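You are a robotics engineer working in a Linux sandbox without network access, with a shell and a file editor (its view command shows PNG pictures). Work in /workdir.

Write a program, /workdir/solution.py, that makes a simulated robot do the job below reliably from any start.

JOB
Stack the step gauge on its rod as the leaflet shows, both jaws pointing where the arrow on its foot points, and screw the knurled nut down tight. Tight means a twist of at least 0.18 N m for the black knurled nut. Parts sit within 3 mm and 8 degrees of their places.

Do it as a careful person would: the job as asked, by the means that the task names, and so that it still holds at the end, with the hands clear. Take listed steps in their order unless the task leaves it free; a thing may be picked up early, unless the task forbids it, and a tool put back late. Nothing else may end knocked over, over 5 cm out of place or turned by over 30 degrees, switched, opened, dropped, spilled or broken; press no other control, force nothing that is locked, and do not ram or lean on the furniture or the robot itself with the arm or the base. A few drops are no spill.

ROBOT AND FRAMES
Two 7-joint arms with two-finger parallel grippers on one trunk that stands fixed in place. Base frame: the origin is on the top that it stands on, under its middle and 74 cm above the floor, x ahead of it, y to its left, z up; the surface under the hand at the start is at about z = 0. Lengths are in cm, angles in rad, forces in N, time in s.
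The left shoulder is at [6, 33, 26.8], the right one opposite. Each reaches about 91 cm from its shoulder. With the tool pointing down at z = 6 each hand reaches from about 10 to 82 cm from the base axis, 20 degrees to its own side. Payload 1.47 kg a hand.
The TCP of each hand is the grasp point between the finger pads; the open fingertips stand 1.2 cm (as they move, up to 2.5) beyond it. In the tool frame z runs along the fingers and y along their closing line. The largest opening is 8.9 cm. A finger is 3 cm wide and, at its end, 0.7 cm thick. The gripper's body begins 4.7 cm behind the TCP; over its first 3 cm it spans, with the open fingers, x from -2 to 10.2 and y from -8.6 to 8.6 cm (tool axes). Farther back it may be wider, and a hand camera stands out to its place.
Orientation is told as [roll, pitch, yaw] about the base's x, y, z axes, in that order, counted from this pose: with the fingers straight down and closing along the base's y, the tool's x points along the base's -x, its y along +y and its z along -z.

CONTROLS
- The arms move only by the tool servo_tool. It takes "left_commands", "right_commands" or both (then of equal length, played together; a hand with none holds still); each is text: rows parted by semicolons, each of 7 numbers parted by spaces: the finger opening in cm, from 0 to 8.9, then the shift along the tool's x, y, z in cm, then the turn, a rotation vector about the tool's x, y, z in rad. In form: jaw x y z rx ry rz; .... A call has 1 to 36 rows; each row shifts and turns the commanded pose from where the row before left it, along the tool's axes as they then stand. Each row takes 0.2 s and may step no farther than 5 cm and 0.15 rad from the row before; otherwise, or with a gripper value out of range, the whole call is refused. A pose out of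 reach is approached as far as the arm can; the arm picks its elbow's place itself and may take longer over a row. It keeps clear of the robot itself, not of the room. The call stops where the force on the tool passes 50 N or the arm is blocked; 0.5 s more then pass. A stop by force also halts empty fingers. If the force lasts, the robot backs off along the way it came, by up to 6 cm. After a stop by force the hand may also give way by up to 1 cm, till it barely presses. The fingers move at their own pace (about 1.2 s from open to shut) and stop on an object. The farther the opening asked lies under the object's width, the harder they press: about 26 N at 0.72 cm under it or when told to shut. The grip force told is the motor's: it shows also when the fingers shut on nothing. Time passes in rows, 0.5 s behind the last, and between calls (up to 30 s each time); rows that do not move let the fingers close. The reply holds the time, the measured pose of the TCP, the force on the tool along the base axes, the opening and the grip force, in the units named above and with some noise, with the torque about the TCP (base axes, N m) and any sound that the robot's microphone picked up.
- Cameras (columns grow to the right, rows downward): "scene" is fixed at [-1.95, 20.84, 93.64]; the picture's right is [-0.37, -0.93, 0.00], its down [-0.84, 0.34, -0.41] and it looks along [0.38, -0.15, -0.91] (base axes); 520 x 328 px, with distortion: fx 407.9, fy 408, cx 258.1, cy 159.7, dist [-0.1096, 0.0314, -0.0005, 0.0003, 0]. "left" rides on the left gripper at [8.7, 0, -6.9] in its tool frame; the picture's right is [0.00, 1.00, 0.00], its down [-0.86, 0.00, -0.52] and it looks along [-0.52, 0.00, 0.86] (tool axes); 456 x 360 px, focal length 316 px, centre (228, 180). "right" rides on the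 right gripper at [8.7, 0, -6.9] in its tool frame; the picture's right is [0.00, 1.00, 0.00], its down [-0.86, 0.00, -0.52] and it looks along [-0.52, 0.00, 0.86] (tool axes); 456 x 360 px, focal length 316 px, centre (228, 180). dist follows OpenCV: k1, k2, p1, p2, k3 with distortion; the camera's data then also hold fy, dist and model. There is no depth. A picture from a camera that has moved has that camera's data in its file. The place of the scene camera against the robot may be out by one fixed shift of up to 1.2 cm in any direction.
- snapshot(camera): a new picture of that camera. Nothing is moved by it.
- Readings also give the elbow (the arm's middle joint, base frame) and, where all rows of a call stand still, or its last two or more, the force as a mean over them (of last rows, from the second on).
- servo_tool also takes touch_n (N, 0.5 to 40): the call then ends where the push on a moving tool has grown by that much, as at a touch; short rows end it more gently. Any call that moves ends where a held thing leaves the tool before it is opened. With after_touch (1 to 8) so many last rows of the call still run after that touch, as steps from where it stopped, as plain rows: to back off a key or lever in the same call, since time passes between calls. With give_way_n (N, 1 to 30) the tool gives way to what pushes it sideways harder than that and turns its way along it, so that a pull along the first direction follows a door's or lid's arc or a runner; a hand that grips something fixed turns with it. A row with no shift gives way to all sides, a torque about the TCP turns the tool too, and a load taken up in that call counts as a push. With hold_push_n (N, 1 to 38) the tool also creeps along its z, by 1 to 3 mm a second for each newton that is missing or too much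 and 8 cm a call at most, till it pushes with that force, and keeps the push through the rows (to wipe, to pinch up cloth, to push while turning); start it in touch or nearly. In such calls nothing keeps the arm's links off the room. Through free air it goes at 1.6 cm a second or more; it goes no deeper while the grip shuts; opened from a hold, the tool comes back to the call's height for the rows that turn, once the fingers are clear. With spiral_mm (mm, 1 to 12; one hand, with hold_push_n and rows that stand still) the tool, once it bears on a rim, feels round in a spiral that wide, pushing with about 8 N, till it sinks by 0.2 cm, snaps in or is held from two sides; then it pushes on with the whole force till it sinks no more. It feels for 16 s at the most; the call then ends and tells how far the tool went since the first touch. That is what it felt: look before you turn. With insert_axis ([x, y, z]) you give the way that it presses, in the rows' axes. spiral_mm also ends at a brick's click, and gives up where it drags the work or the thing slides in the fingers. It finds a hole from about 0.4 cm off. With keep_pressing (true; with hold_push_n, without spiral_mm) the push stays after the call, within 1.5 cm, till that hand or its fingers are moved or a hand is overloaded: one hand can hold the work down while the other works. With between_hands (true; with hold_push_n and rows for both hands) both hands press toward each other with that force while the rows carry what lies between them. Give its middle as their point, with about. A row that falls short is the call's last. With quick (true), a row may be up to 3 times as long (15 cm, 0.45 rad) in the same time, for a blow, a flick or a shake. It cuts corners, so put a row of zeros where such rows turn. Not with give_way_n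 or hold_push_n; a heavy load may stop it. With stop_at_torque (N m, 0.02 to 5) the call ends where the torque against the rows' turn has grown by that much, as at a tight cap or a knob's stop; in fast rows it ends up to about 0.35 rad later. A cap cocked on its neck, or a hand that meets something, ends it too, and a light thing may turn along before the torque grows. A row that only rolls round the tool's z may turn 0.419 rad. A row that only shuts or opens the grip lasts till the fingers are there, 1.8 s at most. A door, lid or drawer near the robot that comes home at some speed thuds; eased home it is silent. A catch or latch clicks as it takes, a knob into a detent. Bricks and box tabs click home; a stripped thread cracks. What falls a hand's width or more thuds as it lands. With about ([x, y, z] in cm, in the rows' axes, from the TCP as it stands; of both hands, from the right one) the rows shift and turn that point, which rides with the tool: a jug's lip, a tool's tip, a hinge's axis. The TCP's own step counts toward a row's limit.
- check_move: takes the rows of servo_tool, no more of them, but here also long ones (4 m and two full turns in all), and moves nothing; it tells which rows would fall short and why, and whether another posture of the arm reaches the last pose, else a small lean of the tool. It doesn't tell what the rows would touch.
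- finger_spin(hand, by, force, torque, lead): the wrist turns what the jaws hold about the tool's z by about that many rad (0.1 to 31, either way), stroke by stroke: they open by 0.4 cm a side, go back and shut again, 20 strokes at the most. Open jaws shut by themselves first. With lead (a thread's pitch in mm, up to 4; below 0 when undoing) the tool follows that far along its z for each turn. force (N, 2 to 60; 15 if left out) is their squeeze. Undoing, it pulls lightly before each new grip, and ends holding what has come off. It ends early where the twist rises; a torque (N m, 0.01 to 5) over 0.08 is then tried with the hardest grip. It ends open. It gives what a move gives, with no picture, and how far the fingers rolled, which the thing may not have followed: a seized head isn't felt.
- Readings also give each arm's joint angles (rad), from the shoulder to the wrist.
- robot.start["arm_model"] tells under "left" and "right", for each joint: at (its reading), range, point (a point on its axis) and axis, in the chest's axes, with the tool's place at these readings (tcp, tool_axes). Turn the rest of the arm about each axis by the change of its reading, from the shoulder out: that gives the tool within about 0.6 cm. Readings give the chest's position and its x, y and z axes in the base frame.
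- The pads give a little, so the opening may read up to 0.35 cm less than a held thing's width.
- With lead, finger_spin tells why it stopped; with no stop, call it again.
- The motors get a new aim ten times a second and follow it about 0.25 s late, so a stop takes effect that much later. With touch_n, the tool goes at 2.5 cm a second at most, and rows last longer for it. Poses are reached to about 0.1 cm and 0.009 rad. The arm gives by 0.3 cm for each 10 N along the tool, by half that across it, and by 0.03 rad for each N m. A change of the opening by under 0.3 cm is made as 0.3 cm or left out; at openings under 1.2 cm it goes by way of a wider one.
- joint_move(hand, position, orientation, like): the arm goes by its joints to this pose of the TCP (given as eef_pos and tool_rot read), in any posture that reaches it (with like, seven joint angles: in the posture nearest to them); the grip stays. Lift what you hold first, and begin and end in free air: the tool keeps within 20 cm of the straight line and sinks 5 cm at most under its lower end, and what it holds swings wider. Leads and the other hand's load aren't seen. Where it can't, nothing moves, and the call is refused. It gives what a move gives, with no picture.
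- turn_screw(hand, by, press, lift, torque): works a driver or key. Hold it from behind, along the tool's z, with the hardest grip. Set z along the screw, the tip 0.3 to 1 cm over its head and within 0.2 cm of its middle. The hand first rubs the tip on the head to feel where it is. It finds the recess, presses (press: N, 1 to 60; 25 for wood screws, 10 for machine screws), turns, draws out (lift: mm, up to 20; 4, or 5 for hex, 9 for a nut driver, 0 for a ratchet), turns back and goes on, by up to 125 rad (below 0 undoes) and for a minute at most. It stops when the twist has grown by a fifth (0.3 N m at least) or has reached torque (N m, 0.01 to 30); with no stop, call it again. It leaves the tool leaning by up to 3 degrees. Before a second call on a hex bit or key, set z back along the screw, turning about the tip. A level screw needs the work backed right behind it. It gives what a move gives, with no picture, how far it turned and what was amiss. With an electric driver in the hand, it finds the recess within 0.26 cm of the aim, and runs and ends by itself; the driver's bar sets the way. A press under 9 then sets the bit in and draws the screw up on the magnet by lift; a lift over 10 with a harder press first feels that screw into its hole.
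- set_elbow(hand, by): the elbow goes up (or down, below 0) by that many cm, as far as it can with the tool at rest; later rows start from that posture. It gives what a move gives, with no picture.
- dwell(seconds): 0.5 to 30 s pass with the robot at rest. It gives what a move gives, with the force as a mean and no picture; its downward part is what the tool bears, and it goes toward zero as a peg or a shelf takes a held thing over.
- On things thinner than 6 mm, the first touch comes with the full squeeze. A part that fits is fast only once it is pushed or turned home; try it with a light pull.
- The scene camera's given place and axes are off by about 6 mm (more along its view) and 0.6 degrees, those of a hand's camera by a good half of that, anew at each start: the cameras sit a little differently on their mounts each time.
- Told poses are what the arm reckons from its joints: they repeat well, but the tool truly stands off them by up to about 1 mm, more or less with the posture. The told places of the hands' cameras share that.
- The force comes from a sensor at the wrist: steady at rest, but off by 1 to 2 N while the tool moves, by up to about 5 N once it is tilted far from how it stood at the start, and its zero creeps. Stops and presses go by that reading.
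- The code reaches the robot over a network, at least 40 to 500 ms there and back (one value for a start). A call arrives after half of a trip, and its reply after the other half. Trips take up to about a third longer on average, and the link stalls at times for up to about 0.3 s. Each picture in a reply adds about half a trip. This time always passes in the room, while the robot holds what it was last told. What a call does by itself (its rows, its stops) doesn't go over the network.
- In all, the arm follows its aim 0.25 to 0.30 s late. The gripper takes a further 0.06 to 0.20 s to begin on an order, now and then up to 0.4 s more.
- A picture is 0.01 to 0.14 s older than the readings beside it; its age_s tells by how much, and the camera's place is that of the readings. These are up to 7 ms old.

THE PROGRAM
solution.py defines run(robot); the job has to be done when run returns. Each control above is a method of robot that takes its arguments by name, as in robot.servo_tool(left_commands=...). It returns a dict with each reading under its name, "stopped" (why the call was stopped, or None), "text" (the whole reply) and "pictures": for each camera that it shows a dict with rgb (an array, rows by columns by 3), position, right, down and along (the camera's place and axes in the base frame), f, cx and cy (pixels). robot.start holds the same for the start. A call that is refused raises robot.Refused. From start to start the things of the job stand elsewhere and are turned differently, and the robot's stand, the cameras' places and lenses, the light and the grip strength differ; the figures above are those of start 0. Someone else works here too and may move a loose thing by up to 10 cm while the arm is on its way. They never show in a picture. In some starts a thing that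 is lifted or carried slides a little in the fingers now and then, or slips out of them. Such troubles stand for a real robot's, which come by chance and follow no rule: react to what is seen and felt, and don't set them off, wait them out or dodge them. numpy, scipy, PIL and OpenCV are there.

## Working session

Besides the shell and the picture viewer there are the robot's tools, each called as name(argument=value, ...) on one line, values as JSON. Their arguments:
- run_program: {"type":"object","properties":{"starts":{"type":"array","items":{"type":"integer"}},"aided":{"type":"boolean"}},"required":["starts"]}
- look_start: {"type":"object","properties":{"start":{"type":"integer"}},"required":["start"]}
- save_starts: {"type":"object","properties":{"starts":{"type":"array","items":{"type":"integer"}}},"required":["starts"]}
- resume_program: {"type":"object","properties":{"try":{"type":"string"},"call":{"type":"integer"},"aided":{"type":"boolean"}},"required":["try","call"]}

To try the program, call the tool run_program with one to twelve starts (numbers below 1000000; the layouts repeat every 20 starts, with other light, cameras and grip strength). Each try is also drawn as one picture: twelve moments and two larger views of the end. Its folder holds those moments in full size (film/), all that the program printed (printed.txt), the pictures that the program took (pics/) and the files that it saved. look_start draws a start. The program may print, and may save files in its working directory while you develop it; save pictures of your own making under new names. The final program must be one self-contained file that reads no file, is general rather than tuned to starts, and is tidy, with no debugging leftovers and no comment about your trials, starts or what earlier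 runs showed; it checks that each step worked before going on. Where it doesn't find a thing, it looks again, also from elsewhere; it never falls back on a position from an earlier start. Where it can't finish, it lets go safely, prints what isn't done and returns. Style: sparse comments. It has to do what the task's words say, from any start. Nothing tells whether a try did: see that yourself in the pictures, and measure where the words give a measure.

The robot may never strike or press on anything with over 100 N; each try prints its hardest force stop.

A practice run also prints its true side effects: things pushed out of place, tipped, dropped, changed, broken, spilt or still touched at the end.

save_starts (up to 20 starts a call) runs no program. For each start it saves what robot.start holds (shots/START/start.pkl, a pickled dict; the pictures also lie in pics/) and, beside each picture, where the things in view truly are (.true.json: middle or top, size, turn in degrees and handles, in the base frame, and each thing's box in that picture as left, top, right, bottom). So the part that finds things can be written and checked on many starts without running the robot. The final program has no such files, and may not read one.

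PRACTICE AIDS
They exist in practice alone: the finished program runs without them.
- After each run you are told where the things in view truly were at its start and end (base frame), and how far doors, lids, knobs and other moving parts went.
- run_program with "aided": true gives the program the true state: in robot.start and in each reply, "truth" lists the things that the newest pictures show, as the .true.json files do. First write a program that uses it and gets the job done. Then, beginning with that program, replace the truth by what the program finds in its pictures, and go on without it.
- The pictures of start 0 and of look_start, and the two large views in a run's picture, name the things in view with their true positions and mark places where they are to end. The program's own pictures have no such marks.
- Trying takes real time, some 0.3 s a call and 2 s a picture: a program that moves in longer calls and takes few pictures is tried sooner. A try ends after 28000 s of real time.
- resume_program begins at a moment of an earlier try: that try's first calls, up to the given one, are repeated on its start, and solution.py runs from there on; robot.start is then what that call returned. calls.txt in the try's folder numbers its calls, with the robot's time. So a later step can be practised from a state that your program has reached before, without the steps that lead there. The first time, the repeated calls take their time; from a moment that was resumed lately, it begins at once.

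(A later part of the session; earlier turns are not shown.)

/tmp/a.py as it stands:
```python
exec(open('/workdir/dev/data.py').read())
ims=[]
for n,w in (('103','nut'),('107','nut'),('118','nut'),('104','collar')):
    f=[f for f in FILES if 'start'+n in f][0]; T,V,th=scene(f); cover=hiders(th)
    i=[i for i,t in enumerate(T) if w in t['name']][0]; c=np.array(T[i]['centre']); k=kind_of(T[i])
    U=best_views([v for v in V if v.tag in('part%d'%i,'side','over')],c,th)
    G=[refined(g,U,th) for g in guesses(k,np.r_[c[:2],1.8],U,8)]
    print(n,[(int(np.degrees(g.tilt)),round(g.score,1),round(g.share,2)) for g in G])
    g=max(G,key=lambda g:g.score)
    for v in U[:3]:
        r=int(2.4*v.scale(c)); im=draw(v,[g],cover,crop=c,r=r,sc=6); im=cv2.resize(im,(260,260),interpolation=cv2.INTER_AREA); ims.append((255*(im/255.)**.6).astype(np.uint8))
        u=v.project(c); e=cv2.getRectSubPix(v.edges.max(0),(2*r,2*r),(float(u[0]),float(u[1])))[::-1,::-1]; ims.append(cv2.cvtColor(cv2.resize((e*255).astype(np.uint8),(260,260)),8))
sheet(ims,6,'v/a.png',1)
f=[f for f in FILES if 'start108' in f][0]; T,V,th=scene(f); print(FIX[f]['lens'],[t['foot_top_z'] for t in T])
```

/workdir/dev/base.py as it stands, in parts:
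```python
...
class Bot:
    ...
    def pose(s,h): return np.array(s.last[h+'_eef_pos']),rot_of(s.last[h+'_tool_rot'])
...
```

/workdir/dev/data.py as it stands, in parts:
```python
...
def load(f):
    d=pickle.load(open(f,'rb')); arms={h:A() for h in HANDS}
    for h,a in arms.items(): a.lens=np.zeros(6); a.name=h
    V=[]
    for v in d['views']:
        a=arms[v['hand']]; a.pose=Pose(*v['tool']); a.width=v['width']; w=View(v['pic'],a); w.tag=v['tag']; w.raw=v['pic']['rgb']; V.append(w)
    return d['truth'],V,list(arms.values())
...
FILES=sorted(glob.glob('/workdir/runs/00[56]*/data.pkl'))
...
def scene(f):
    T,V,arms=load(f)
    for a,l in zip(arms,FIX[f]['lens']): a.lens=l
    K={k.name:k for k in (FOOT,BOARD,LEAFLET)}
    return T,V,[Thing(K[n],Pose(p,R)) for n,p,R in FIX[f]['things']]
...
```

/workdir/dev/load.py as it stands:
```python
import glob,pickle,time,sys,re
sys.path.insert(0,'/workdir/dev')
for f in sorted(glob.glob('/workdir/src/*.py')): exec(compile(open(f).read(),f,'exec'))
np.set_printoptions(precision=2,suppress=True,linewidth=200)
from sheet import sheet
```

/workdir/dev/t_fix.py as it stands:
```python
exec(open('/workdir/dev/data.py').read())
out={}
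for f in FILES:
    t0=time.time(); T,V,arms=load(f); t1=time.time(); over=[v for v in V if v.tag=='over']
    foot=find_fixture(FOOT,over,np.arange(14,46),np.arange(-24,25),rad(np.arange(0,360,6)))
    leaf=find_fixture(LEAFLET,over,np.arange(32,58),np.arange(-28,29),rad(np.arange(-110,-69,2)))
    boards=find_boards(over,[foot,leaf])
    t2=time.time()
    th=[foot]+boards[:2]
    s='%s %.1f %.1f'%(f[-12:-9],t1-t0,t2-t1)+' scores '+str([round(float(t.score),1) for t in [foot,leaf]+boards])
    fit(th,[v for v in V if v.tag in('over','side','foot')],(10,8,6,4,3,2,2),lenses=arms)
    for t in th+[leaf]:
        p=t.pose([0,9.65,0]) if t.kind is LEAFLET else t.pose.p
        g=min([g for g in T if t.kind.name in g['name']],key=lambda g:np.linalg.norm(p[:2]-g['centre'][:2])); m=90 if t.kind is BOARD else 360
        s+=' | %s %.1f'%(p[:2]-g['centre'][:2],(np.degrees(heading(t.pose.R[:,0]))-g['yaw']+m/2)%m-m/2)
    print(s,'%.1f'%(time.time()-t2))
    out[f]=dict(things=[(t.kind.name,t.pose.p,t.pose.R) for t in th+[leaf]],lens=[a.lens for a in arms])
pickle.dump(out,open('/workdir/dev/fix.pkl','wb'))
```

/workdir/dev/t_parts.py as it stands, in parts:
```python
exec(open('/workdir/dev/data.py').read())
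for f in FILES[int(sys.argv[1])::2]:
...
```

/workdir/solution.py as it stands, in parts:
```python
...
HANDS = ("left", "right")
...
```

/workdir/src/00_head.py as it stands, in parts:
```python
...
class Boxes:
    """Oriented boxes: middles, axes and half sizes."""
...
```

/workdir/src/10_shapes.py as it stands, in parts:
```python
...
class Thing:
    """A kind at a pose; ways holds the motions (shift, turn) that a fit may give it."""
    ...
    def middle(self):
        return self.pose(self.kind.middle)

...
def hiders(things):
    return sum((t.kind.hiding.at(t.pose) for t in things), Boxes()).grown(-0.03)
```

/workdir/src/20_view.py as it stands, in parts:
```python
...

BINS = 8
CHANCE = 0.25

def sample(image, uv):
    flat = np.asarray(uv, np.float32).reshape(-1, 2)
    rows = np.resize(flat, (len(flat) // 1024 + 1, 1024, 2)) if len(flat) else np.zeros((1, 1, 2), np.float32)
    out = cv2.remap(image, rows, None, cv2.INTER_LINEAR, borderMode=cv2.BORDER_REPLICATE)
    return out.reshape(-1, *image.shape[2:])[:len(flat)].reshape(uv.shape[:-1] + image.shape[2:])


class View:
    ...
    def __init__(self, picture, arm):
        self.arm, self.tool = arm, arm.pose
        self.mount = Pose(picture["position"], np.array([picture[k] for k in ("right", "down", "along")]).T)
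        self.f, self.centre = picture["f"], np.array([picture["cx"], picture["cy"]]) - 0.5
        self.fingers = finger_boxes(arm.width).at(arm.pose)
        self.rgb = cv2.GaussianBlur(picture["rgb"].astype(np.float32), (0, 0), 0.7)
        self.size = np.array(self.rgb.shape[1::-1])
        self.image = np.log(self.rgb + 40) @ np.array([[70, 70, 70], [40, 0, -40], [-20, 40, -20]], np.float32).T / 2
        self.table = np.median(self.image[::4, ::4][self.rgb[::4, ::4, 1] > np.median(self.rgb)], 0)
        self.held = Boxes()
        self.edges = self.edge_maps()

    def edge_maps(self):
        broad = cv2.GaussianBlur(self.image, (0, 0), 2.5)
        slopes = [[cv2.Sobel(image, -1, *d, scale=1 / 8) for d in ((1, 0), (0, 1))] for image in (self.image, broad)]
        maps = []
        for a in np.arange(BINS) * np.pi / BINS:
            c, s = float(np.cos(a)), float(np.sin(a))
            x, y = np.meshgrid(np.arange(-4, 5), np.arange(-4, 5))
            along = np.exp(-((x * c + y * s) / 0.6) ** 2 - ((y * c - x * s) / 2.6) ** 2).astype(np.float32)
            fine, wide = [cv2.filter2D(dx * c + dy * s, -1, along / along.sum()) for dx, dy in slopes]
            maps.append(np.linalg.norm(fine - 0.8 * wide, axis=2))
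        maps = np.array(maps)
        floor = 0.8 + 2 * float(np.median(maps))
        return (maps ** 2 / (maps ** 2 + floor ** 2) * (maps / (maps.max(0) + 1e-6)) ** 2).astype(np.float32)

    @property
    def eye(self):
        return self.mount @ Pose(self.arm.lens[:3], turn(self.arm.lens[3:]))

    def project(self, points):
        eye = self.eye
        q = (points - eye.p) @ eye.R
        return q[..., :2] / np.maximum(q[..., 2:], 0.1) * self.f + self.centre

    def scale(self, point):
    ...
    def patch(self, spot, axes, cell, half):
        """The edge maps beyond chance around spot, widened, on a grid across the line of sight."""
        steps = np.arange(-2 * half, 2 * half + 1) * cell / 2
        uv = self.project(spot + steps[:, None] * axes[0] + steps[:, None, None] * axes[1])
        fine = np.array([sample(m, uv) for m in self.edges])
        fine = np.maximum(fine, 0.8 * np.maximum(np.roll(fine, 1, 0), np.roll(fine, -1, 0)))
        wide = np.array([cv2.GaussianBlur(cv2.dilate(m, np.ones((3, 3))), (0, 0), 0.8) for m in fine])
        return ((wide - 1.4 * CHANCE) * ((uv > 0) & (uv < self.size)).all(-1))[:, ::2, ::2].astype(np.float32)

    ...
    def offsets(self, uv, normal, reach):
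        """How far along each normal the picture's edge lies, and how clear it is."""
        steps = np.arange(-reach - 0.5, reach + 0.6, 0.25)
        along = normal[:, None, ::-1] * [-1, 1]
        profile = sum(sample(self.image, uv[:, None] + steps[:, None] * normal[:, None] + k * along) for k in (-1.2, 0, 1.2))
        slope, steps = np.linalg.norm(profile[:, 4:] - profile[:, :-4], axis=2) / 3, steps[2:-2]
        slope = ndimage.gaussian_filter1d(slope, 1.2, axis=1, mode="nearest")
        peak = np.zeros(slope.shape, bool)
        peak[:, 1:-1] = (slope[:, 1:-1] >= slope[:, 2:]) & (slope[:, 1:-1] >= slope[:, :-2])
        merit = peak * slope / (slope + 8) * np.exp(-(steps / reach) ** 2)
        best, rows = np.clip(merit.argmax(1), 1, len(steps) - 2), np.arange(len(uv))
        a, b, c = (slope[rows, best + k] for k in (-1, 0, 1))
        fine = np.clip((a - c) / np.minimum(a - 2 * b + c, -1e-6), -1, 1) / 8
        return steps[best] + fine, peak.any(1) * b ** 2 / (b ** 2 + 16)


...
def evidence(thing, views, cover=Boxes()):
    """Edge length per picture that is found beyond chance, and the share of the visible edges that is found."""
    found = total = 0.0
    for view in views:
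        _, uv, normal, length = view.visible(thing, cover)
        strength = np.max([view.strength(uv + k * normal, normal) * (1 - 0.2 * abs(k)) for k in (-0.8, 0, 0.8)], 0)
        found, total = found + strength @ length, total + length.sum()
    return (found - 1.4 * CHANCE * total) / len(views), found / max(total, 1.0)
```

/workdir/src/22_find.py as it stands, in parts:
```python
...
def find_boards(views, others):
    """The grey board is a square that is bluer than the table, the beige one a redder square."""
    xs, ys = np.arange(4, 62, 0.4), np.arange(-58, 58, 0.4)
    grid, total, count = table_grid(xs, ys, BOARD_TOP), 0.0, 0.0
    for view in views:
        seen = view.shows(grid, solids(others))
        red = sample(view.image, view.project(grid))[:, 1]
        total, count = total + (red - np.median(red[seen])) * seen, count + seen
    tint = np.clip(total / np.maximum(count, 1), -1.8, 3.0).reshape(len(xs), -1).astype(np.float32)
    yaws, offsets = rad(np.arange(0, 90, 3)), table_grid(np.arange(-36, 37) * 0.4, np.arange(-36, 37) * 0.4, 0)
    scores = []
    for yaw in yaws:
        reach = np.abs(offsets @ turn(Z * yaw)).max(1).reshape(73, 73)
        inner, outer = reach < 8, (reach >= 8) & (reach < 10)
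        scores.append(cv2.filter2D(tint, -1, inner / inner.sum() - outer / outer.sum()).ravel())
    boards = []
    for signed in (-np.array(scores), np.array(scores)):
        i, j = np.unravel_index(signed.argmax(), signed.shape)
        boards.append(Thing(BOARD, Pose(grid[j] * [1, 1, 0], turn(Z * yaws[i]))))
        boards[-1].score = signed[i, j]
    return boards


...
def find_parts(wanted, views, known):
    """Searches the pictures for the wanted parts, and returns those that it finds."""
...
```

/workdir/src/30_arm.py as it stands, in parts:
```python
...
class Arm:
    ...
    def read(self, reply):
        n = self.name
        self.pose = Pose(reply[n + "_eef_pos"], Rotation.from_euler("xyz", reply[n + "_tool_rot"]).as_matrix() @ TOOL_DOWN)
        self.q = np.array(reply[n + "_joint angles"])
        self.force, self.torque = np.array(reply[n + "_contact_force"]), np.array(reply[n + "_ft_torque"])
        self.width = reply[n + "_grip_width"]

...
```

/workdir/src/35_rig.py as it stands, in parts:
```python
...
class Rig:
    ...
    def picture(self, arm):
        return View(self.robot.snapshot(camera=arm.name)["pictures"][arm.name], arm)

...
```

View /workdir/v/a.png

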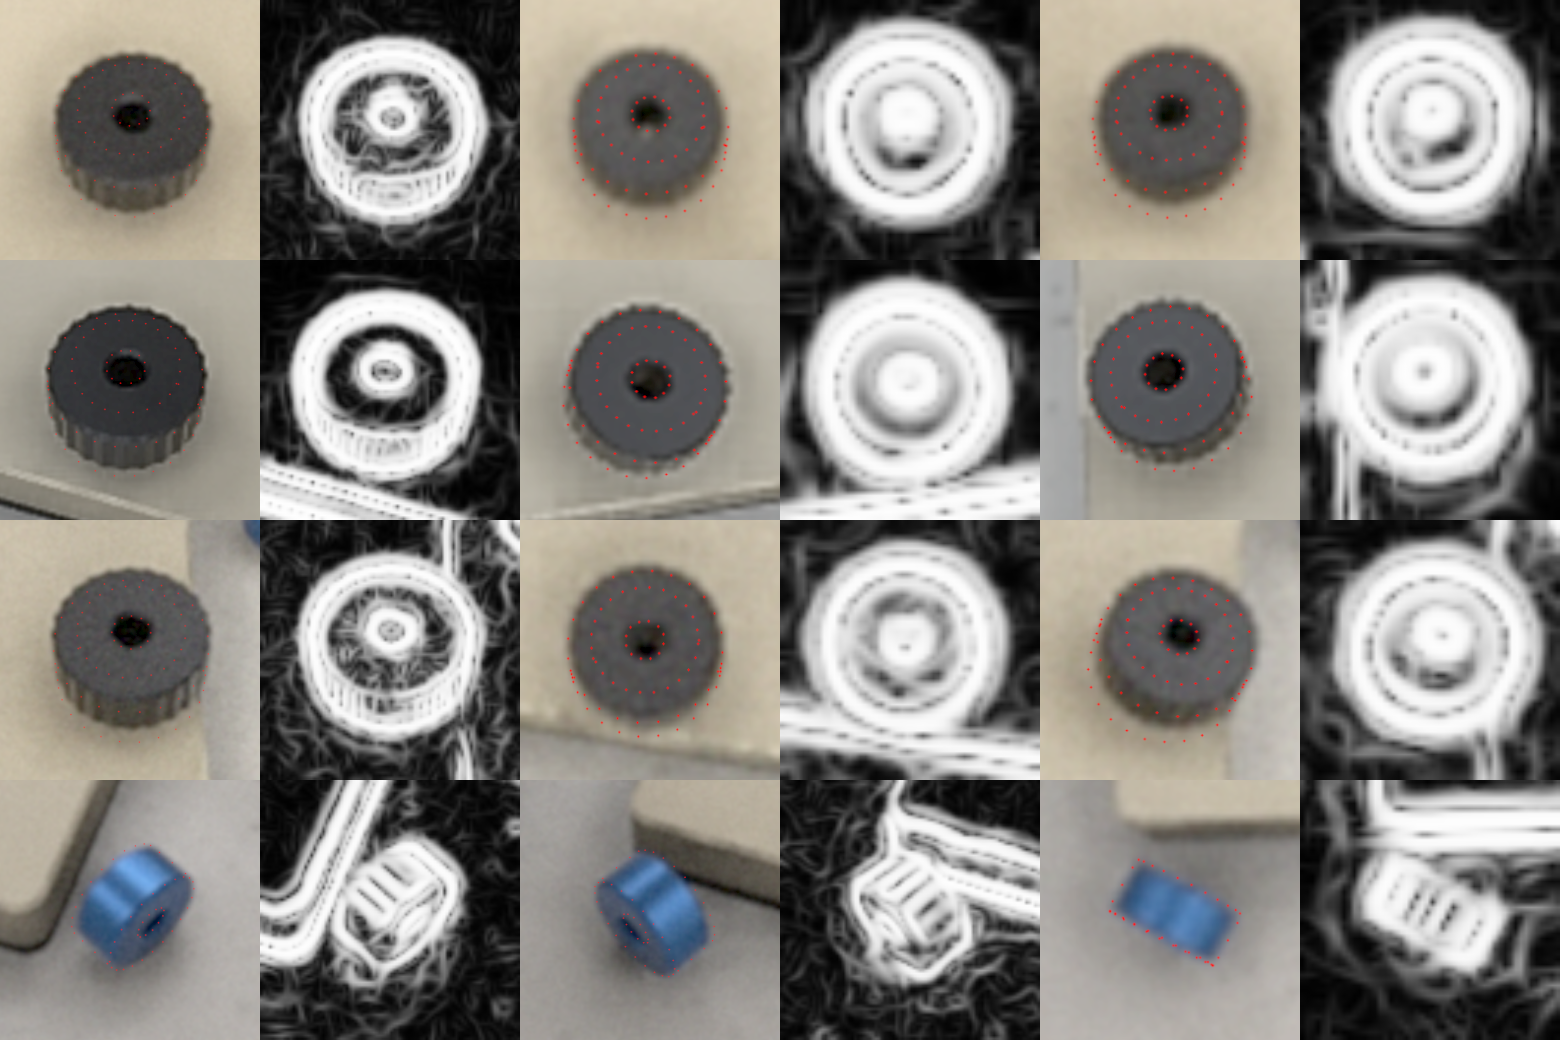

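```bash
cd /workdir && python3 - <<'E'
s=open('src/20_view.py').read()
i=s.index('    def edge_maps'); j=s.index('    @property\n    def eye')
s=s[:i]+'''    def edge_maps(self):
        dx, dy = (cv2.Sobel(self.image, -1, *d, scale=1 / 8) for d in ((1, 0), (0, 1)))
        x, y = np.meshgrid(np.arange(-4, 5), np.arange(-4, 5))
        slopes, ridges = [], []
        for c, s in zip(np.cos(NORMALS), np.sin(NORMALS)):
            across, along = x * c + y * s, y * c - x * s
            stroke = np.exp(-(across / 0.6) ** 2 - (along / 2.6) ** 2)
            slope = cv2.filter2D(dx * float(c) + dy * float(s), -1, stroke / stroke.sum())
            slope = np.sqrt(cv2.transform(slope * slope, np.ones((1, 3))))
            beside = np.exp(-((np.abs(across) - 2.2) / 0.6) ** 2 - (along / 0.8) ** 2)
            crest = cv2.dilate(slope, ((np.abs(along) < 0.6) & (np.abs(across) < 1.6)).astype(np.uint8))
            ridges.append(np.maximum(slope - cv2.filter2D(slope, -1, beside / beside.sum()), 0))
            slopes.append((slope, crest))
        (slope, crest), ridge = np.swapaxes(slopes, 0, 1), np.array(ridges)
        floor = 0.35 + 1.2 * float(np.median(slope[:, ::4, ::4]))
        own = (slope / (slope.max(0) + 1e-6) * (slope / (crest + 1e-6)) ** 2) ** 2
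        return ridge ** 2 / (ridge ** 2 + floor ** 2) * own

'''+s[j:]
s=s.replace("CHANCE = 0.25","NORMALS = np.arange(BINS) * np.pi / BINS\nCHANCE = 0.25")
s=s.replace("(1 - 0.2 * abs(k)) for k in (-0.8, 0, 0.8)]","(1 - 0.15 * abs(k)) for k in (-1.4, -0.7, 0, 0.7, 1.4)]")
s=s.replace("1.4 * CHANCE","CHANCE").replace("CHANCE = 0.25","CHANCE = 0.33")
open('src/20_view.py','w').write(s)
E
python3 dev/t_fix.py; python3 /tmp/a.py
```

```text
101 1.2 2.3 scores [33.2, 76.2, 1.4, 2.3] | [0.01 0.  ] -0.1 | [ 0.03 -0.03] 0.1 | [0.07 0.13] -0.4 | [ 0.72 -0.29] 0.2 0.3
102 1.2 2.4 scores [32.0, 67.8, 1.4, 2.2] | [-0.11 -0.06] 0.6 | [-0.14 -0.02] 0.1 | [-0.03 -0.06] -0.4 | [-0.21  0.11] -0.3 0.3
103 1.0 2.3 scores [32.1, 79.9, 1.5, 1.9] | [0.03 0.03] -0.3 | [0.06 0.05] -0.4 | [ 0.01 -0.07] -0.0 | [0.14 0.05] -1.0 0.3
104 1.1 2.3 scores [28.2, 51.7, 1.5, 2.1] | [0.03 0.03] 0.1 | [0.12 0.05] -0.1 | [-0.04 -0.1 ] 0.3 | [-0.65 -0.15] -1.2 0.4
105 1.0 2.4 scores [21.4, 67.1, 1.3, 2.1] | [-0.03 -0.08] 0.2 | [ 0.02 -0.07] -0.0 | [-0.03  0.1 ] 0.6 | [0.27 0.25] -1.1 0.3
106 1.0 2.3 scores [26.0, 68.7, 1.5, 2.2] | [0.02 0.02] 0.2 | [-0.05 -0.05] -0.2 | [0.07 0.02] 0.4 | [ 0.01 -0.18] -0.0 0.3
107 1.0 2.3 scores [25.4, 77.5, 1.4, 1.6] | [ 0.01 -0.01] 0.0 | [ 0.1  -0.02] 0.1 | [-0.05 -0.07] 0.1 | [ 0.27 -0.17] -0.5 0.3
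108 1.1 2.4 scores [32.7, 82.4, 1.5, 2.1] | [-0.02 -0.06] -0.7 | [ 0.02 -0.15] -0.3 | [-0.03  0.07] -0.3 | [ 0.73 -0.34] 0.7 0.3
109 1.1 2.4 scores [20.8, 71.5, 1.3, 2.2] | [-0.07  0.04] -0.1 | [-0.02  0.12] -0.1 | [-0.04  0.16] -0.1 | [0.34 0.36] -1.0 0.3
110 1.2 2.4 scores [24.9, 66.6, 1.4, 2.1] | [0.07 0.13] 0.2 | [-0.06  0.04] 0.6 | [0.21 0.06] 0.3 | [0.35 0.22] 1.4 0.3
111 1.1 2.4 scores [24.2, 76.7, 1.5, 2.2] | [-0.11 -0.01] -0.5 | [0.01 0.01] -0.2 | [-0.1   0.09] -0.3 | [ 0.08 -0.14] -0.5 0.3
112 1.1 2.4 scores [27.7, 63.8, 1.4, 2.1] | [ 0.02 -0.07] 0.5 | [ 0.05 -0.05] 0.6 | [0.1 0. ] 0.6 | [0.31 0.06] 0.9 0.3
114 1.0 2.4 scores [27.3, 72.7, 1.6, 2.2] | [-0.03 -0.08] 0.2 | [-0.08 -0.12] -0.5 | [-0.05 -0.02] 0.4 | [0.56 0.19] -0.1 0.4
118 1.1 2.4 scores [31.2, 74.0, 1.6, 2.1] | [ 0.   -0.05] -0.6 | [ 0.09 -0.02] 0.3 | [-0.07 -0.04] 0.3 | [-0.04  0.11] 0.3 0.3
103 [(0, np.float64(7.8), np.float64(0.78)), (162, np.float64(5.9), np.float64(0.61)), (158, np.float64(5.6), np.float64(0.6)), (158, np.float64(5.1), np.float64(0.59)), (143, np.float64(3.5), np.float64(0.57)), (28, np.float64(2.3), np.float64(0.68)), (26, np.float64(2.7), np.float64(0.69)), (179, np.float64(6.8), np.float64(0.62))]
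107 [(0, np.float64(8.6), np.float64(0.83)), (146, np.float64(3.6), np.float64(0.56)), (152, np.float64(5.0), np.float64(0.57)), (139, np.float64(3.1), np.float64(0.57)), (0, np.float64(8.6), np.float64(0.83)), (1, np.float64(8.5), np.float64(0.85)), (42, np.float64(1.6), np.float64(0.61)), (144, np.float64(3.6), np.float64(0.55))]
118 [(0, np.float64(8.7), np.float64(0.84)), (164, np.float64(6.4), np.float64(0.63)), (172, np.float64(5.7), np.float64(0.64)), (0, np.float64(8.7), np.float64(0.83)), (34, np.float64(4.0), np.float64(0.68)), (12, np.float64(-5.0), np.float64(0.6)), (44, np.float64(3.7), np.float64(0.64)), (154, np.float64(5.5), np.float64(0.59))]
104 [(43, np.float64(0.9), np.float64(0.47)), (89, np.float64(4.5), np.float64(0.72)), (25, np.float64(1.9), np.float64(0.48)), (17, np.float64(1.7), np.float64(0.46)), (26, np.float64(1.8), np.float64(0.48)), (42, np.float64(1.1), np.float64(0.42)), (27, np.float64(1.5), np.float64(0.45)), (50, np.float64(0.8), np.float64(0.4))]
[array([ 0.11, -0.21,  0.45,  0.  ,  0.  , -0.  ]), array([0.27, 0.2 , 0.74, 0.01, 0.  , 0.01])] [[0.0, 14.6], [1.8, 4.8], [1.8, 2.8], [0.0, 3.8], [1.8, 2.8], [0.0, 3.8], [0.0, 2.4], [1.8, 2.8], [-0.5, 3.2], [0.0, 26.5], [0.0, 1.8], [0.0, 1.8]]
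```

View /workdir/v/a.png

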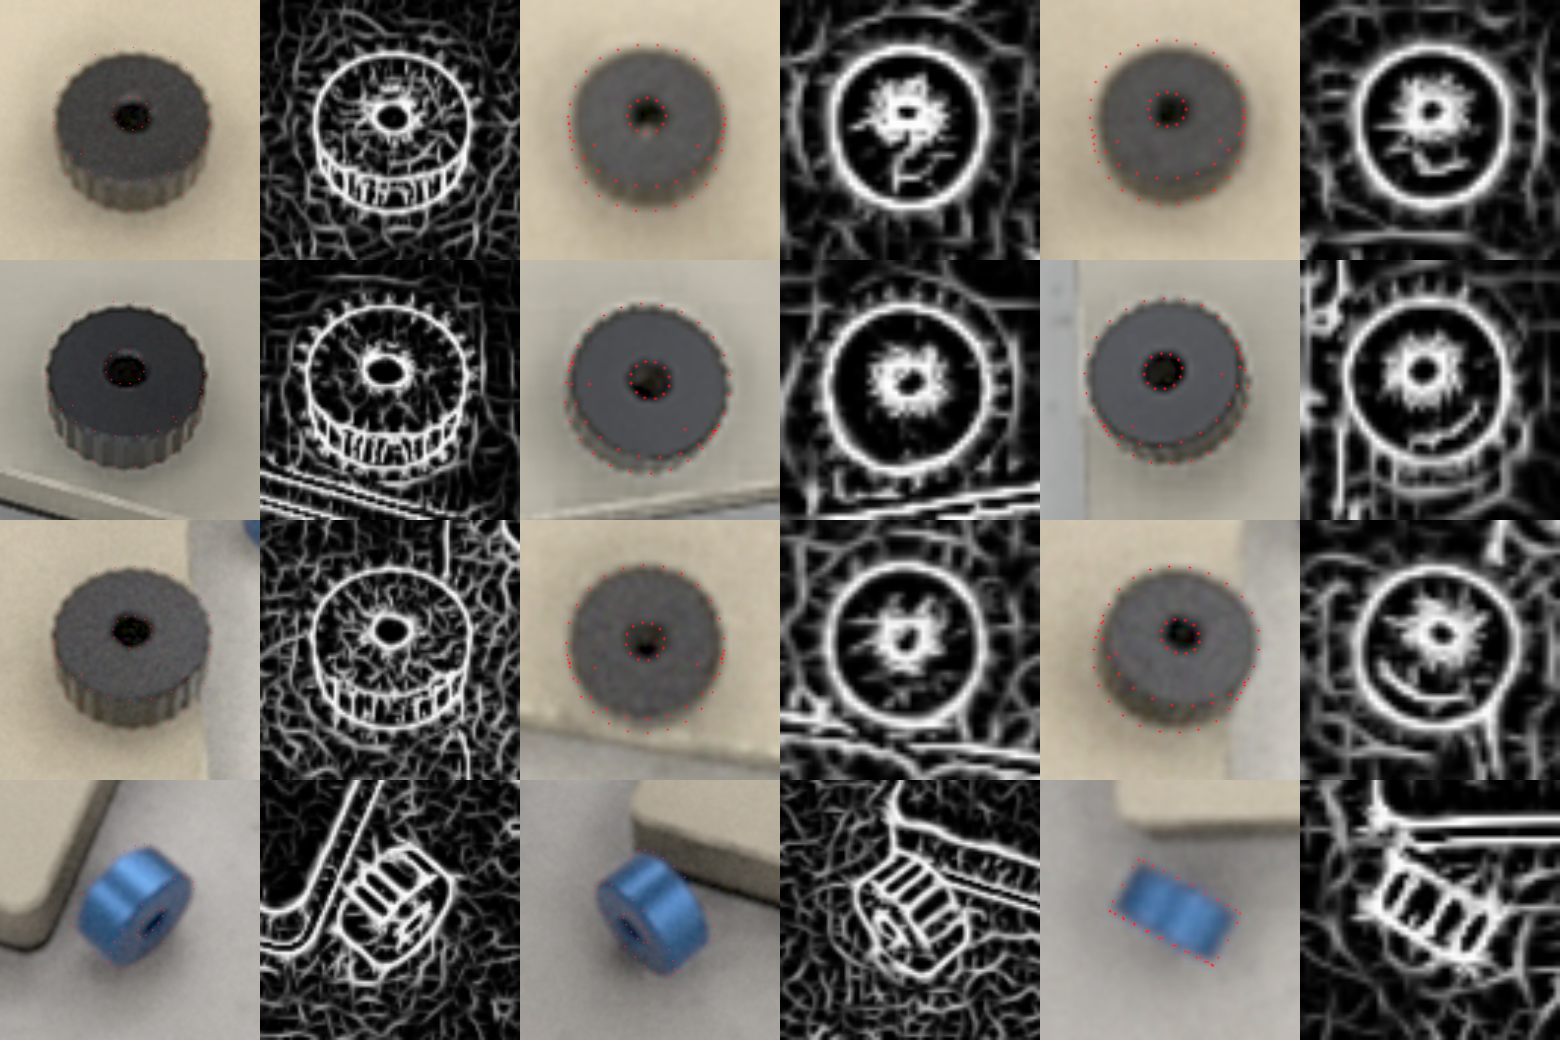

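```bash
cd /workdir && python3 - <<'E'
s=open('src/20_view.py').read()
i=s.index('        self.rgb = cv2.G'); j=s.index('        self.held = Boxes()')
s=s[:i]+'''        rgb = cv2.GaussianBlur(picture["rgb"].astype(np.float32), (0, 0), 0.7) + 40
        self.size = np.array(rgb.shape[1::-1])
        self.image, self.tone = cv2.transform(rgb, CHANNELS), cv2.transform(np.log(rgb), CHANNELS)
        self.gain = 1 / cv2.GaussianBlur(rgb.mean(2), (0, 0), 5)
        self.table = np.median(self.tone[rgb[..., 1] >= np.median(rgb[..., 1])][::7], 0)
'''+s[j:]
s=s.replace("BINS = 8","CHANNELS = np.array([[35.0, 35, 35], [20, 0, -20], [-10, 20, -10]])\nBINS = 8")
s=s.replace("slope = np.sqrt(cv2.transform(slope * slope, np.ones((1, 3))))","slope = np.sqrt(cv2.transform(slope * slope, np.ones((1, 3))))")
s=s.replace("ridges.append(np.maximum(slope - cv2.filter2D(slope, -1, beside / beside.sum()), 0))","ridges.append(self.gain * np.maximum(slope - cv2.filter2D(slope, -1, beside / beside.sum()), 0))")
s=s.replace("floor = 0.35 + 1.2 * float(np.median(slope[:, ::4, ::4]))","floor = 0.5 + 1.5 * float(np.median((slope * self.gain)[:, ::4, ::4]))")
s=s.replace('''slope = ndimage.gaussian_filter1d(slope, 1.2, axis=1, mode="nearest")''','''slope = ndimage.gaussian_filter1d(slope, 1.2, axis=1, mode="nearest") * sample(self.gain, uv)[:, None]''')
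open('src/20_view.py','w').write(s)
s=open('src/22_find.py').read()
s=s.replace("view.image","view.tone")
open('src/22_find.py','w').write(s)
s=open('dev/t_fix.py').read()
s=s.replace("print(s,'%.1f'%(time.time()-t2))","print(s,*[a.lens[:3] for a in arms])")
open('dev/t_fix.py','w').write(s)
E
python3 dev/t_fix.py
export OMP_NUM_THREADS=1 OPENBLAS_NUM_THREADS=1; python3 dev/t_parts.py 0 > /tmp/o0 & python3 dev/t_parts.py 1 > /tmp/o1; wait; cat /tmp/o0 /tmp/o1 | grep -E 'found [0-7]|BAD|CLOSE|truth|nut  |collar .*t 90'| sort -k2,2 -s
```

```text
101 1.3 2.3 scores [32.9, 71.8, 1.4, 2.3] | [0.01 0.  ] -0.1 | [ 0.04 -0.03] 0.1 | [0.09 0.13] -0.5 | [ 0.71 -0.26] 0.2 [ 0.18 -0.14  0.44] [ 0.31 -0.02  0.21]
102 1.3 2.2 scores [30.6, 60.7, 1.4, 2.2] | [-0.12 -0.06] 0.5 | [-0.14 -0.02] 0.1 | [-0.03 -0.06] -0.3 | [-0.21  0.11] -0.3 [ 0.11 -0.38  0.15] [-0.03 -0.08 -0.2 ]
103 1.1 2.2 scores [30.3, 79.1, 1.5, 1.9] | [0.03 0.03] -0.2 | [0.06 0.05] -0.4 | [ 0.01 -0.08] 0.0 | [0.19 0.05] -1.2 [ 0.29 -0.71 -0.05] [ 0.05  0.06 -0.16]
104 1.2 2.2 scores [28.0, 47.2, 1.5, 2.1] | [0.04 0.03] 0.2 | [0.12 0.04] -0.1 | [-0.03 -0.11] 0.3 | [-0.65 -0.11] -1.3 [ 0.47 -0.11  0.22] [-0.19 -0.01 -0.18]
105 1.0 2.1 scores [21.4, 63.1, 1.3, 2.1] | [-0.03 -0.07] 0.2 | [ 0.01 -0.07] -0.0 | [-0.03  0.09] 0.6 | [0.28 0.14] -1.3 [-0.3  -0.34  0.07] [-0.11  0.02 -0.78]
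106 1.0 2.1 scores [22.8, 68.5, 1.5, 2.2] | [0.02 0.02] 0.2 | [-0.05 -0.05] -0.2 | [0.07 0.01] 0.4 | [ 0.04 -0.17] -0.1 [ 0.07 -0.03 -0.15] [ 0.24 -0.36  0.45]
107 1.0 2.1 scores [23.5, 78.6, 1.4, 1.6] | [ 0.01 -0.01] 0.0 | [ 0.1  -0.01] 0.1 | [-0.05 -0.07] 0.1 | [ 0.28 -0.18] -0.5 [ 0.   -0.11  0.18] [ 0.37  0.03 -0.31]
108 1.1 2.3 scores [30.8, 79.9, 1.5, 2.1] | [-0.02 -0.05] -0.7 | [ 0.02 -0.15] -0.3 | [-0.03  0.06] -0.2 | [ 0.72 -0.34] 0.7 [ 0.12 -0.23  0.46] [0.3  0.19 0.74]
109 1.2 2.3 scores [20.2, 67.9, 1.3, 2.2] | [-0.06  0.02] -0.1 | [-0.02  0.12] -0.1 | [-0.03  0.15] -0.1 | [0.36 0.39] -0.9 [ 0.06 -0.36 -0.43] [0.01 0.11 0.32]
110 1.3 2.5 scores [23.8, 61.3, 1.4, 2.1] | [0.07 0.14] 0.2 | [-0.06  0.04] 0.6 | [0.21 0.07] 0.2 | [0.33 0.2 ] 1.2 [ 0.14  0.04 -0.13] [ 0.29 -0.22  0.37]
111 1.3 2.5 scores [22.8, 73.2, 1.5, 2.2] | [-0.11 -0.01] -0.5 | [0.01 0.01] -0.3 | [-0.09  0.09] -0.2 | [ 0.07 -0.16] -0.5 [ 0.12 -0.25  0.51] [-0.08  0.14  0.12]
112 1.2 2.4 scores [27.3, 64.3, 1.4, 2.1] | [ 0.02 -0.08] 0.5 | [ 0.04 -0.05] 0.6 | [0.09 0.04] 0.5 | [0.31 0.06] 0.7 [-0.07  0.23  0.32] [0.15 0.18 0.06]
114 1.1 2.4 scores [27.8, 65.9, 1.6, 2.2] | [-0.03 -0.09] 0.2 | [-0.08 -0.13] -0.6 | [-0.04 -0.03] 0.4 | [0.58 0.19] -0.1 [ 0.18 -0.34 -0.66] [0.09 0.3  0.18]
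118 1.3 2.4 scores [30.9, 69.5, 1.6, 2.1] | [ 0.   -0.04] -0.6 | [ 0.09 -0.03] 0.3 | [-0.06 -0.04] 0.3 | [-0.05  0.12] 0.2 [-0.05 -0.03 -0.02] [-0.01 -0.27  0.11]
112 15 mm st t 90  89 [ 0.   -0.05  0.  ] 5.1  |  89  [-0.03 -0.02  0.  ] 5.7 0.64  10 mm ca 4.9 CLOSE
107 20 mm ce no truth [20.47 29.72  2.8 ] 8.9
109 20 mm ce t  0   0 [0.04 0.01 0.  ] 9.8  |   0  [ 0.01 -0.06  0.  ] 9.5 0.80  15 mm st 8.2 CLOSE
114 30 mm st no truth [28.86 11.97  3.3 ] 9.0
105 collar   t 90  89 [ 0.08 -0.01 -0.01] 4.1  |  89  [ 0.05  0.04 -0.02] 4.1 0.71  30 mm st -0.1
109 collar   t 90  89 [ 0.02  0.06 -0.01] 3.5  |  89  [-0.03  0.06 -0.01] 4.3 0.80  10 mm ca 0.7
104 collar   t 90  89 [-0.01 -0.05 -0.02] 4.0  |  89  [-0.05 -0.09 -0.02] 4.4 0.71  10 mm ca 0.7
108 collar   t  0   0 [-0.02  0.14  0.  ] 7.6  |   0 F [-0.02  0.11  0.3 ] 6.2 0.86 BAD 10 mm ca -5.5
112 collar   t 90  89 [ 0.07  0.13 -0.02] 3.8  |  89  [ 0.05  0.09 -0.01] 3.8 0.85  10 mm ca -0.9
108 jaw      t 26  27 [0.14 0.21 0.2 ] 9.7 BAD |  28 F [0.16 0.2  0.29] 7.5 0.66 BAD
108 jaw      t  0   2 [-0.03  0.24  0.23] 14.0 BAD |   1 F [-0.03  0.24  0.25] 12.3 0.82 BAD
101 nut      t 90  90 [ 0.11  0.08 -0.01] 5.9  |  90  [ 0.1   0.1  -0.01] 5.9 0.67  10 mm ca 2.2
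103 nut      t  0   0 [ 0.04 -0.04  0.  ] 8.5  |   0  [ 0.05 -0.03  0.  ] 7.6 0.76  10 mm ca 3.7
105 nut      t  0   0 [0.   0.14 0.  ] 8.9  |   0  [0.01 0.1  0.  ] 8.1 0.80  10 mm ca 1.9
107 nut      t  0   0 [-0.   -0.12  0.  ] 8.6  |   0  [ 0.01 -0.12  0.  ] 8.4 0.81  10 mm ca 1.9
109 nut      t 90  89 [-0.05  0.04 -0.01] 7.4  |  90  [-0.08  0.05 -0.01] 7.3 0.74  10 mm ca 1.6
111 nut      t 40  40 [-0.09  0.1   0.07] 7.0  |  42 F [-0.09  0.08  0.02] 7.4 0.78  10 mm ca -1.0
114 nut no truth [ 18.43 -37.15   2.6 ] 8.9
102 nut      t 90  92 [ 0.04 -0.02 -0.13] 6.7  |  90  [ 0.1   0.   -0.01] 5.5 0.65  30 mm st -0.2
104 nut      t  0   0 [-0.02 -0.02  0.  ] 8.7  |   0  [-0.03 -0.04  0.  ] 8.9 0.85  10 mm ca 2.7
106 nut      t 10  11 [ 0.04  0.04 -0.1 ] 8.2  |  12 F [ 0.06  0.07 -0.14] 8.5 0.85  15 mm st 1.3
108 nut      t 52  53 [0.1  0.17 0.18] 5.8  |  52 F [0.18 0.18 0.37] 5.6 0.70 BAD 10 mm ca 1.0
110 nut      t 90  90 [ 0.22 -0.16 -0.02] 3.5  |  90  [ 0.17 -0.13 -0.02] 3.0 0.51  10 mm ca -1.5
112 nut      t  0   0 [0.06 0.01 0.  ] 8.8  |   0  [0.06 0.01 0.  ] 8.6 0.83  10 mm ca 2.2
118 nut      t  0   0 [-0.09 -0.01  0.  ] 9.0  |   0  [-0.09  0.01  0.  ] 8.9 0.84  10 mm ca 1.7
```

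```bash
cd /workdir && cat > /tmp/b.py <<'E'
exec(open('/workdir/dev/data.py').read())
out={}
for f in FILES[int(sys.argv[1])::2]:
    T,V,th=scene(f); W=[v for v in V if v.tag in('over','side')]
    P=find_parts(STACK,W,th); arms=[[v.arm for v in V if v.arm.name==h][0] for h in HANDS]
    out[f]=[(STACK.index(p.kind),p.pose.p,p.pose.R,p.ways is FREE) for p in P]
    U=[v for v in V if v.tag in('over','side','foot')]
    s=f[-12:-9]+' %s %s'%(arms[0].lens[:3],arms[1].lens[:3])
    for mode in range(3):
        Q=[Thing(p.kind,p.pose,FREE if mode!=1 else p.ways) for p in P]; F=[Thing(t.kind,t.pose) for t in th[:3]]
        fit(Q+(F[:1] if mode<2 else []),U if mode<2 else V,(4,3,3,2,2,1.5),hiders(F[1:]),arms)
        dz=[np.median([q.middle[2]-p.middle[2] for q,p in zip(Q,P) if p.ways is FLAT and (p.kind.form=='block')==b] or [9]) for b in (1,0)]
        s+=' | %s %s dz %s'%(arms[0].lens[:3],arms[1].lens[:3],np.array(dz))
    print(s)
pickle.dump(out,open('/tmp/parts%s.pkl'%sys.argv[1],'wb'))
E
export OMP_NUM_THREADS=1 OPENBLAS_NUM_THREADS=1; python3 /tmp/b.py 0 > /tmp/o0 & python3 /tmp/b.py 1 > /tmp/o1; wait; cat /tmp/o0 /tmp/o1 | sort
```

```text
101 [ 0.18 -0.14  0.44] [ 0.31 -0.02  0.21] | [ 0.18 -0.17  0.51] [ 0.35 -0.12  0.17] dz [-0.18 -0.1 ] | [ 0.15 -0.05  0.43] [ 0.35 -0.09  0.11] dz [0. 0.] | [ 0.17 -0.05  0.41] [ 0.31 -0.11 -0.06] dz [-0.06  0.03]
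102 [ 0.11 -0.38  0.15] [-0.03 -0.08 -0.2 ] | [ 0.06 -0.35  0.16] [-0.08 -0.1  -0.17] dz [-0.15 -0.1 ] | [ 0.03 -0.28  0.08] [-0.1  -0.07 -0.24] dz [0. 0.] | [ 0.05 -0.23  0.06] [-0.17  0.1  -0.3 ] dz [0.01 0.02]
103 [ 0.29 -0.71 -0.05] [ 0.05  0.06 -0.16] | [ 0.18 -0.75 -0.11] [ 0.07  0.05 -0.16] dz [-0.11 -0.15] | [ 0.19 -0.71 -0.21] [ 0.07  0.13 -0.22] dz [0. 0.] | [ 0.15 -0.65 -0.21] [ 0.18  0.14 -0.16] dz [ 0.01 -0.07]
104 [ 0.47 -0.11  0.22] [-0.19 -0.01 -0.18] | [ 0.5  -0.04  0.21] [-0.17 -0.01 -0.17] dz [-0.09 -0.12] | [0.5  0.01 0.13] [-0.19  0.   -0.2 ] dz [0. 0.] | [ 0.48 -0.05  0.28] [-0.19 -0.08 -0.12] dz [-0.09 -0.14]
105 [-0.3  -0.34  0.07] [-0.11  0.02 -0.78] | [-0.33 -0.37  0.16] [-0.15  0.01 -0.8 ] dz [-0.15 -0.08] | [-0.32 -0.31  0.05] [-0.17  0.03 -0.82] dz [0. 0.] | [-0.27 -0.42  0.17] [-0.22 -0.03 -0.88] dz [-0.25 -0.15]
106 [ 0.07 -0.03 -0.15] [ 0.24 -0.36  0.45] | [ 0.03 -0.13 -0.21] [ 0.23 -0.43  0.55] dz [-0.06 -0.13] | [ 0.05 -0.12 -0.25] [ 0.25 -0.39  0.48] dz [0. 0.] | [ 0.09  0.06 -0.3 ] [ 0.15 -0.28  0.4 ] dz [0.03 0.04]
107 [ 0.   -0.11  0.18] [ 0.37  0.03 -0.31] | [ 0.01 -0.11  0.21] [ 0.4   0.09 -0.3 ] dz [-0.17 -0.06] | [ 0.   -0.04  0.14] [ 0.41  0.11 -0.33] dz [0. 0.] | [-0.    0.05  0.11] [ 0.36  0.2  -0.4 ] dz [0.02 0.09]
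108 [ 0.12 -0.23  0.46] [0.3  0.19 0.74] | [ 0.1 -0.3  0.6] [ 0.21 -0.09  0.87] dz [-0.31 -0.06] | [ 0.09 -0.06  0.47] [ 0.23 -0.06  0.81] dz [0. 0.] | [ 0.08 -0.32  0.61] [ 0.14 -0.25  0.6 ] dz [-0.31 -0.1 ]
109 [ 0.06 -0.36 -0.43] [0.01 0.11 0.32] | [-0.02 -0.33 -0.42] [0.01 0.13 0.46] dz [-0.05 -0.09] | [-0.02 -0.3  -0.48] [0.02 0.16 0.41] dz [0. 0.] | [-0.06 -0.29 -0.43] [-0.01  0.09  0.29] dz [-0.03 -0.09]
110 [ 0.14  0.04 -0.13] [ 0.29 -0.22  0.37] | [ 0.06 -0.   -0.09] [ 0.3  -0.17  0.39] dz [-0.08 -0.17] | [ 0.07  0.03 -0.18] [ 0.37 -0.16  0.27] dz [0. 0.] | [-0.01  0.12 -0.14] [ 0.4  -0.09  0.32] dz [ 0.01 -0.11]
111 [ 0.12 -0.25  0.51] [-0.08  0.14  0.12] | [ 0.1  -0.28  0.58] [-0.09  0.14  0.28] dz [-0.2  -0.12] | [ 0.1  -0.18  0.5 ] [-0.02  0.2   0.15] dz [0. 0.] | [ 0.05 -0.13  0.43] [-0.13  0.29  0.02] dz [-0.    0.06]
112 [-0.07  0.23  0.32] [0.15 0.18 0.06] | [-0.1   0.3   0.33] [0.15 0.17 0.08] dz [-0.13 -0.04] | [-0.11  0.31  0.29] [0.11 0.16 0.05] dz [0. 0.] | [-0.15  0.34  0.29] [0.16 0.17 0.02] dz [-0.08 -0.06]
114 [ 0.18 -0.34 -0.66] [0.09 0.3  0.18] | [ 0.2  -0.33 -0.63] [0.05 0.3  0.23] dz [-0.14 -0.04] | [ 0.19 -0.29 -0.69] [0.05 0.35 0.15] dz [0. 0.] | [ 0.19 -0.34 -0.66] [-0.05  0.35  0.23] dz [-0.13  0.02]
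118 [-0.05 -0.03 -0.02] [-0.01 -0.27  0.11] | [-0.05 -0.02 -0.03] [ 0.02 -0.24  0.08] dz [-0.06  0.02] | [-0.05  0.   -0.05] [ 0.   -0.24  0.07] dz [0. 0.] | [-0.07  0.12 -0.11] [-0.05 -0.17 -0.03] dz [0.04 0.1 ]
```

```bash
cd /workdir
python3 - <<'E'
import glob,json,pickle
for n in range(20):
    T={}
    for f in glob.glob('/workdir/shots/%d/pics/*.true.json'%n):
        d=json.load(open(f)); d=d if isinstance(d,list) else d.get('things',d)
        for t in d: T[(t['name'],tuple(t['centre']))]=t
    print(n,'; '.join('%s %s t%d'%(t['name'].split()[1 if 'measur' in t['name'] or 'step g' in t['name'][:6] else 0][:5],t['centre'][:2],t['tilt']) for t in T.values() if t['tilt'] or t['centre'][0]<21))
d=pickle.load(open('/workdir/shots/0/start.pkl','rb')); print(d['arm_model']['left']['range'])
E
grep -h REFUSED runs/006*/log.txt | cut -c1-330 | head -12
```

```text
0 tall [42.8, 42.4] t90; jaw [42.2, -16.3] t180
1 white [24.7, 37.9] t90; blue [22.2, -15.6] t59; black [17.1, -5.7] t90
2 white [44.6, 16.6] t90; grey [24.8, 14.1] t58; black [22.7, -20.1] t90
3 tall [42.8, 16.1] t90; jaw [41.9, -30.1] t59; grey [34.4, 32.8] t180
4 tall [28.9, 41.2] t90; white [26.6, 18.9] t5; grey [31.2, 17.8] t180; jaw [39.8, -16.9] t25; blue [21.0, -1.9] t90
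5 blue [24.7, -22.3] t90
6 white [18.7, 36.2] t90; jaw [47.0, -7.8] t180; black [28.4, -20.0] t10
7 jaw [36.4, -22.5] t46; white [20.4, 29.7] t0; grey [27.0, 16.0] t90; short [38.4, 27.6] t180
8 white [21.3, 18.3] t46; jaw [19.7, -19.1] t26; short [39.6, 23.6] t90; black [19.0, -25.3] t52
9 tall [39.8, 30.2] t90; blue [24.4, -10.5] t90; black [28.2, -1.4] t90
10 jaw [41.8, -14.2] t30; white [24.0, 39.0] t90; grey [20.5, 29.6] t90; short [40.1, 32.9] t90; black [22.8, -19.9] t90
11 tall [17.3, 30.3] t90; white [33.7, 37.6] t90; black [22.3, -28.9] t40
12 tall [19.5, 15.8] t0; white [30.6, 4.5] t180; grey [34.9, 9.0] t53; short [35.0, 19.6] t90; blue [31.2, -33.6] t90
13 jaw [43.5, -12.8] t28
  REFUSED joint_move right it found no way there; nothing moved {'position': [24.255, -24.382, 8.152], 'like': [-0.173, -0.981, 0.834, 3.072, 0.792, 1.046, 2.714]} from [0.351, -0.244, -0.026, 2.737, 0.01, 0.663, -2.386]
  REFUSED joint_move right it found no way there; nothing moved {'position': [24.255, -24.382, 8.152], 'like': [-0.173, -0.981, 0.834, 3.072, 0.792, 1.046, 2.714]} from [0.354, -0.496, -0.028, 2.527, -0.002, 1.119, -2.372]
  REFUSED joint_move right it found no way there; nothing moved {'position': [24.255, -24.382, 8.152], 'like': [-0.173, -0.981, 0.834, 3.072, 0.792, 1.046, 2.714]} from [-0.286, -1.185, 0.517, 2.775, 0.473, 1.527, 2.719]
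  REFUSED joint_move right it found no way there; nothing moved {'position': [24.255, -24.382, 8.152], 'like': [-0.173, -0.981, 0.834, 3.072, 0.792, 1.046, 2.714]} from [-0.284, -1.183, 0.517, 2.773, 0.469, 1.525, 2.719]
  REFUSED joint_move right it found no way there; nothing moved {'position': [24.255, -24.382, 8.152], 'like': [-0.173, -0.981, 0.834, 3.072, 0.792, 1.046, 2.714]} from [-0.325, -1.145, 0.438, 2.601, 0.393, 1.658, 2.719]
  REFUSED joint_move right it found no way there; nothing moved {'position': [24.255, -24.382, 8.152], 'like': [-0.173, -0.981, 0.834, 3.072, 0.792, 1.046, 2.714]} from [-0.325, -1.145, 0.438, 2.601, 0.393, 1.658, 2.719]
  REFUSED joint_move right it found no way there; nothing moved {'position': [24.255, -24.382, 8.152], 'like': [-0.173, -0.981, 0.834, 3.072, 0.792, 1.046, 2.714]} from [-0.325, -1.145, 0.438, 2.601, 0.393, 1.658, 2.719]
  REFUSED joint_move right it found no way there; nothing moved {'position': [24.255, -24.382, 8.152], 'like': [-0.173, -0.981, 0.834, 3.072, 0.792, 1.046, 2.714]} from [-0.368, -1.047, 0.372, 2.339, 0.323, 1.82, 2.724]
  REFUSED joint_move right it found no way there; nothing moved {'position': [24.255, -24.382, 8.152], 'like': [-0.173, -0.981, 0.834, 3.072, 0.792, 1.046, 2.714]} from [-0.368, -1.047, 0.372, 2.339, 0.323, 1.82, 2.724]
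  REFUSED joint_move right it found no way there; nothing moved {'position': [24.255, -24.382, 8.152], 'like': [-0.173, -0.981, 0.834, 3.072, 0.792, 1.046, 2.714]} from [-0.368, -1.047, 0.372, 2.339, 0.323, 1.82, 2.724]
  REFUSED joint_move right it found no way there; nothing moved {'position': [24.255, -24.382, 8.152], 'like': [-0.173, -0.981, 0.834, 3.072, 0.792, 1.046, 2.714]} from [-0.365, -1.131, 0.435, 2.534, 0.382, 1.709, 2.7]
  REFUSED joint_move right it found no way there; nothing moved {'position': [19.756, -19.084, 9.552], 'like': [-0.18, -1.541, 1.111, 3.015, 1.105, 1.615, 2.803]} from [0.845, -0.927, 0.002, 3.04, 0.014, 1.016, -0.723]Traceback (most recent call last):
  File "<stdin>", line 7, in <module>
  File "<stdin>", line 7, in <genexpr>
KeyError: 'tilt'
```

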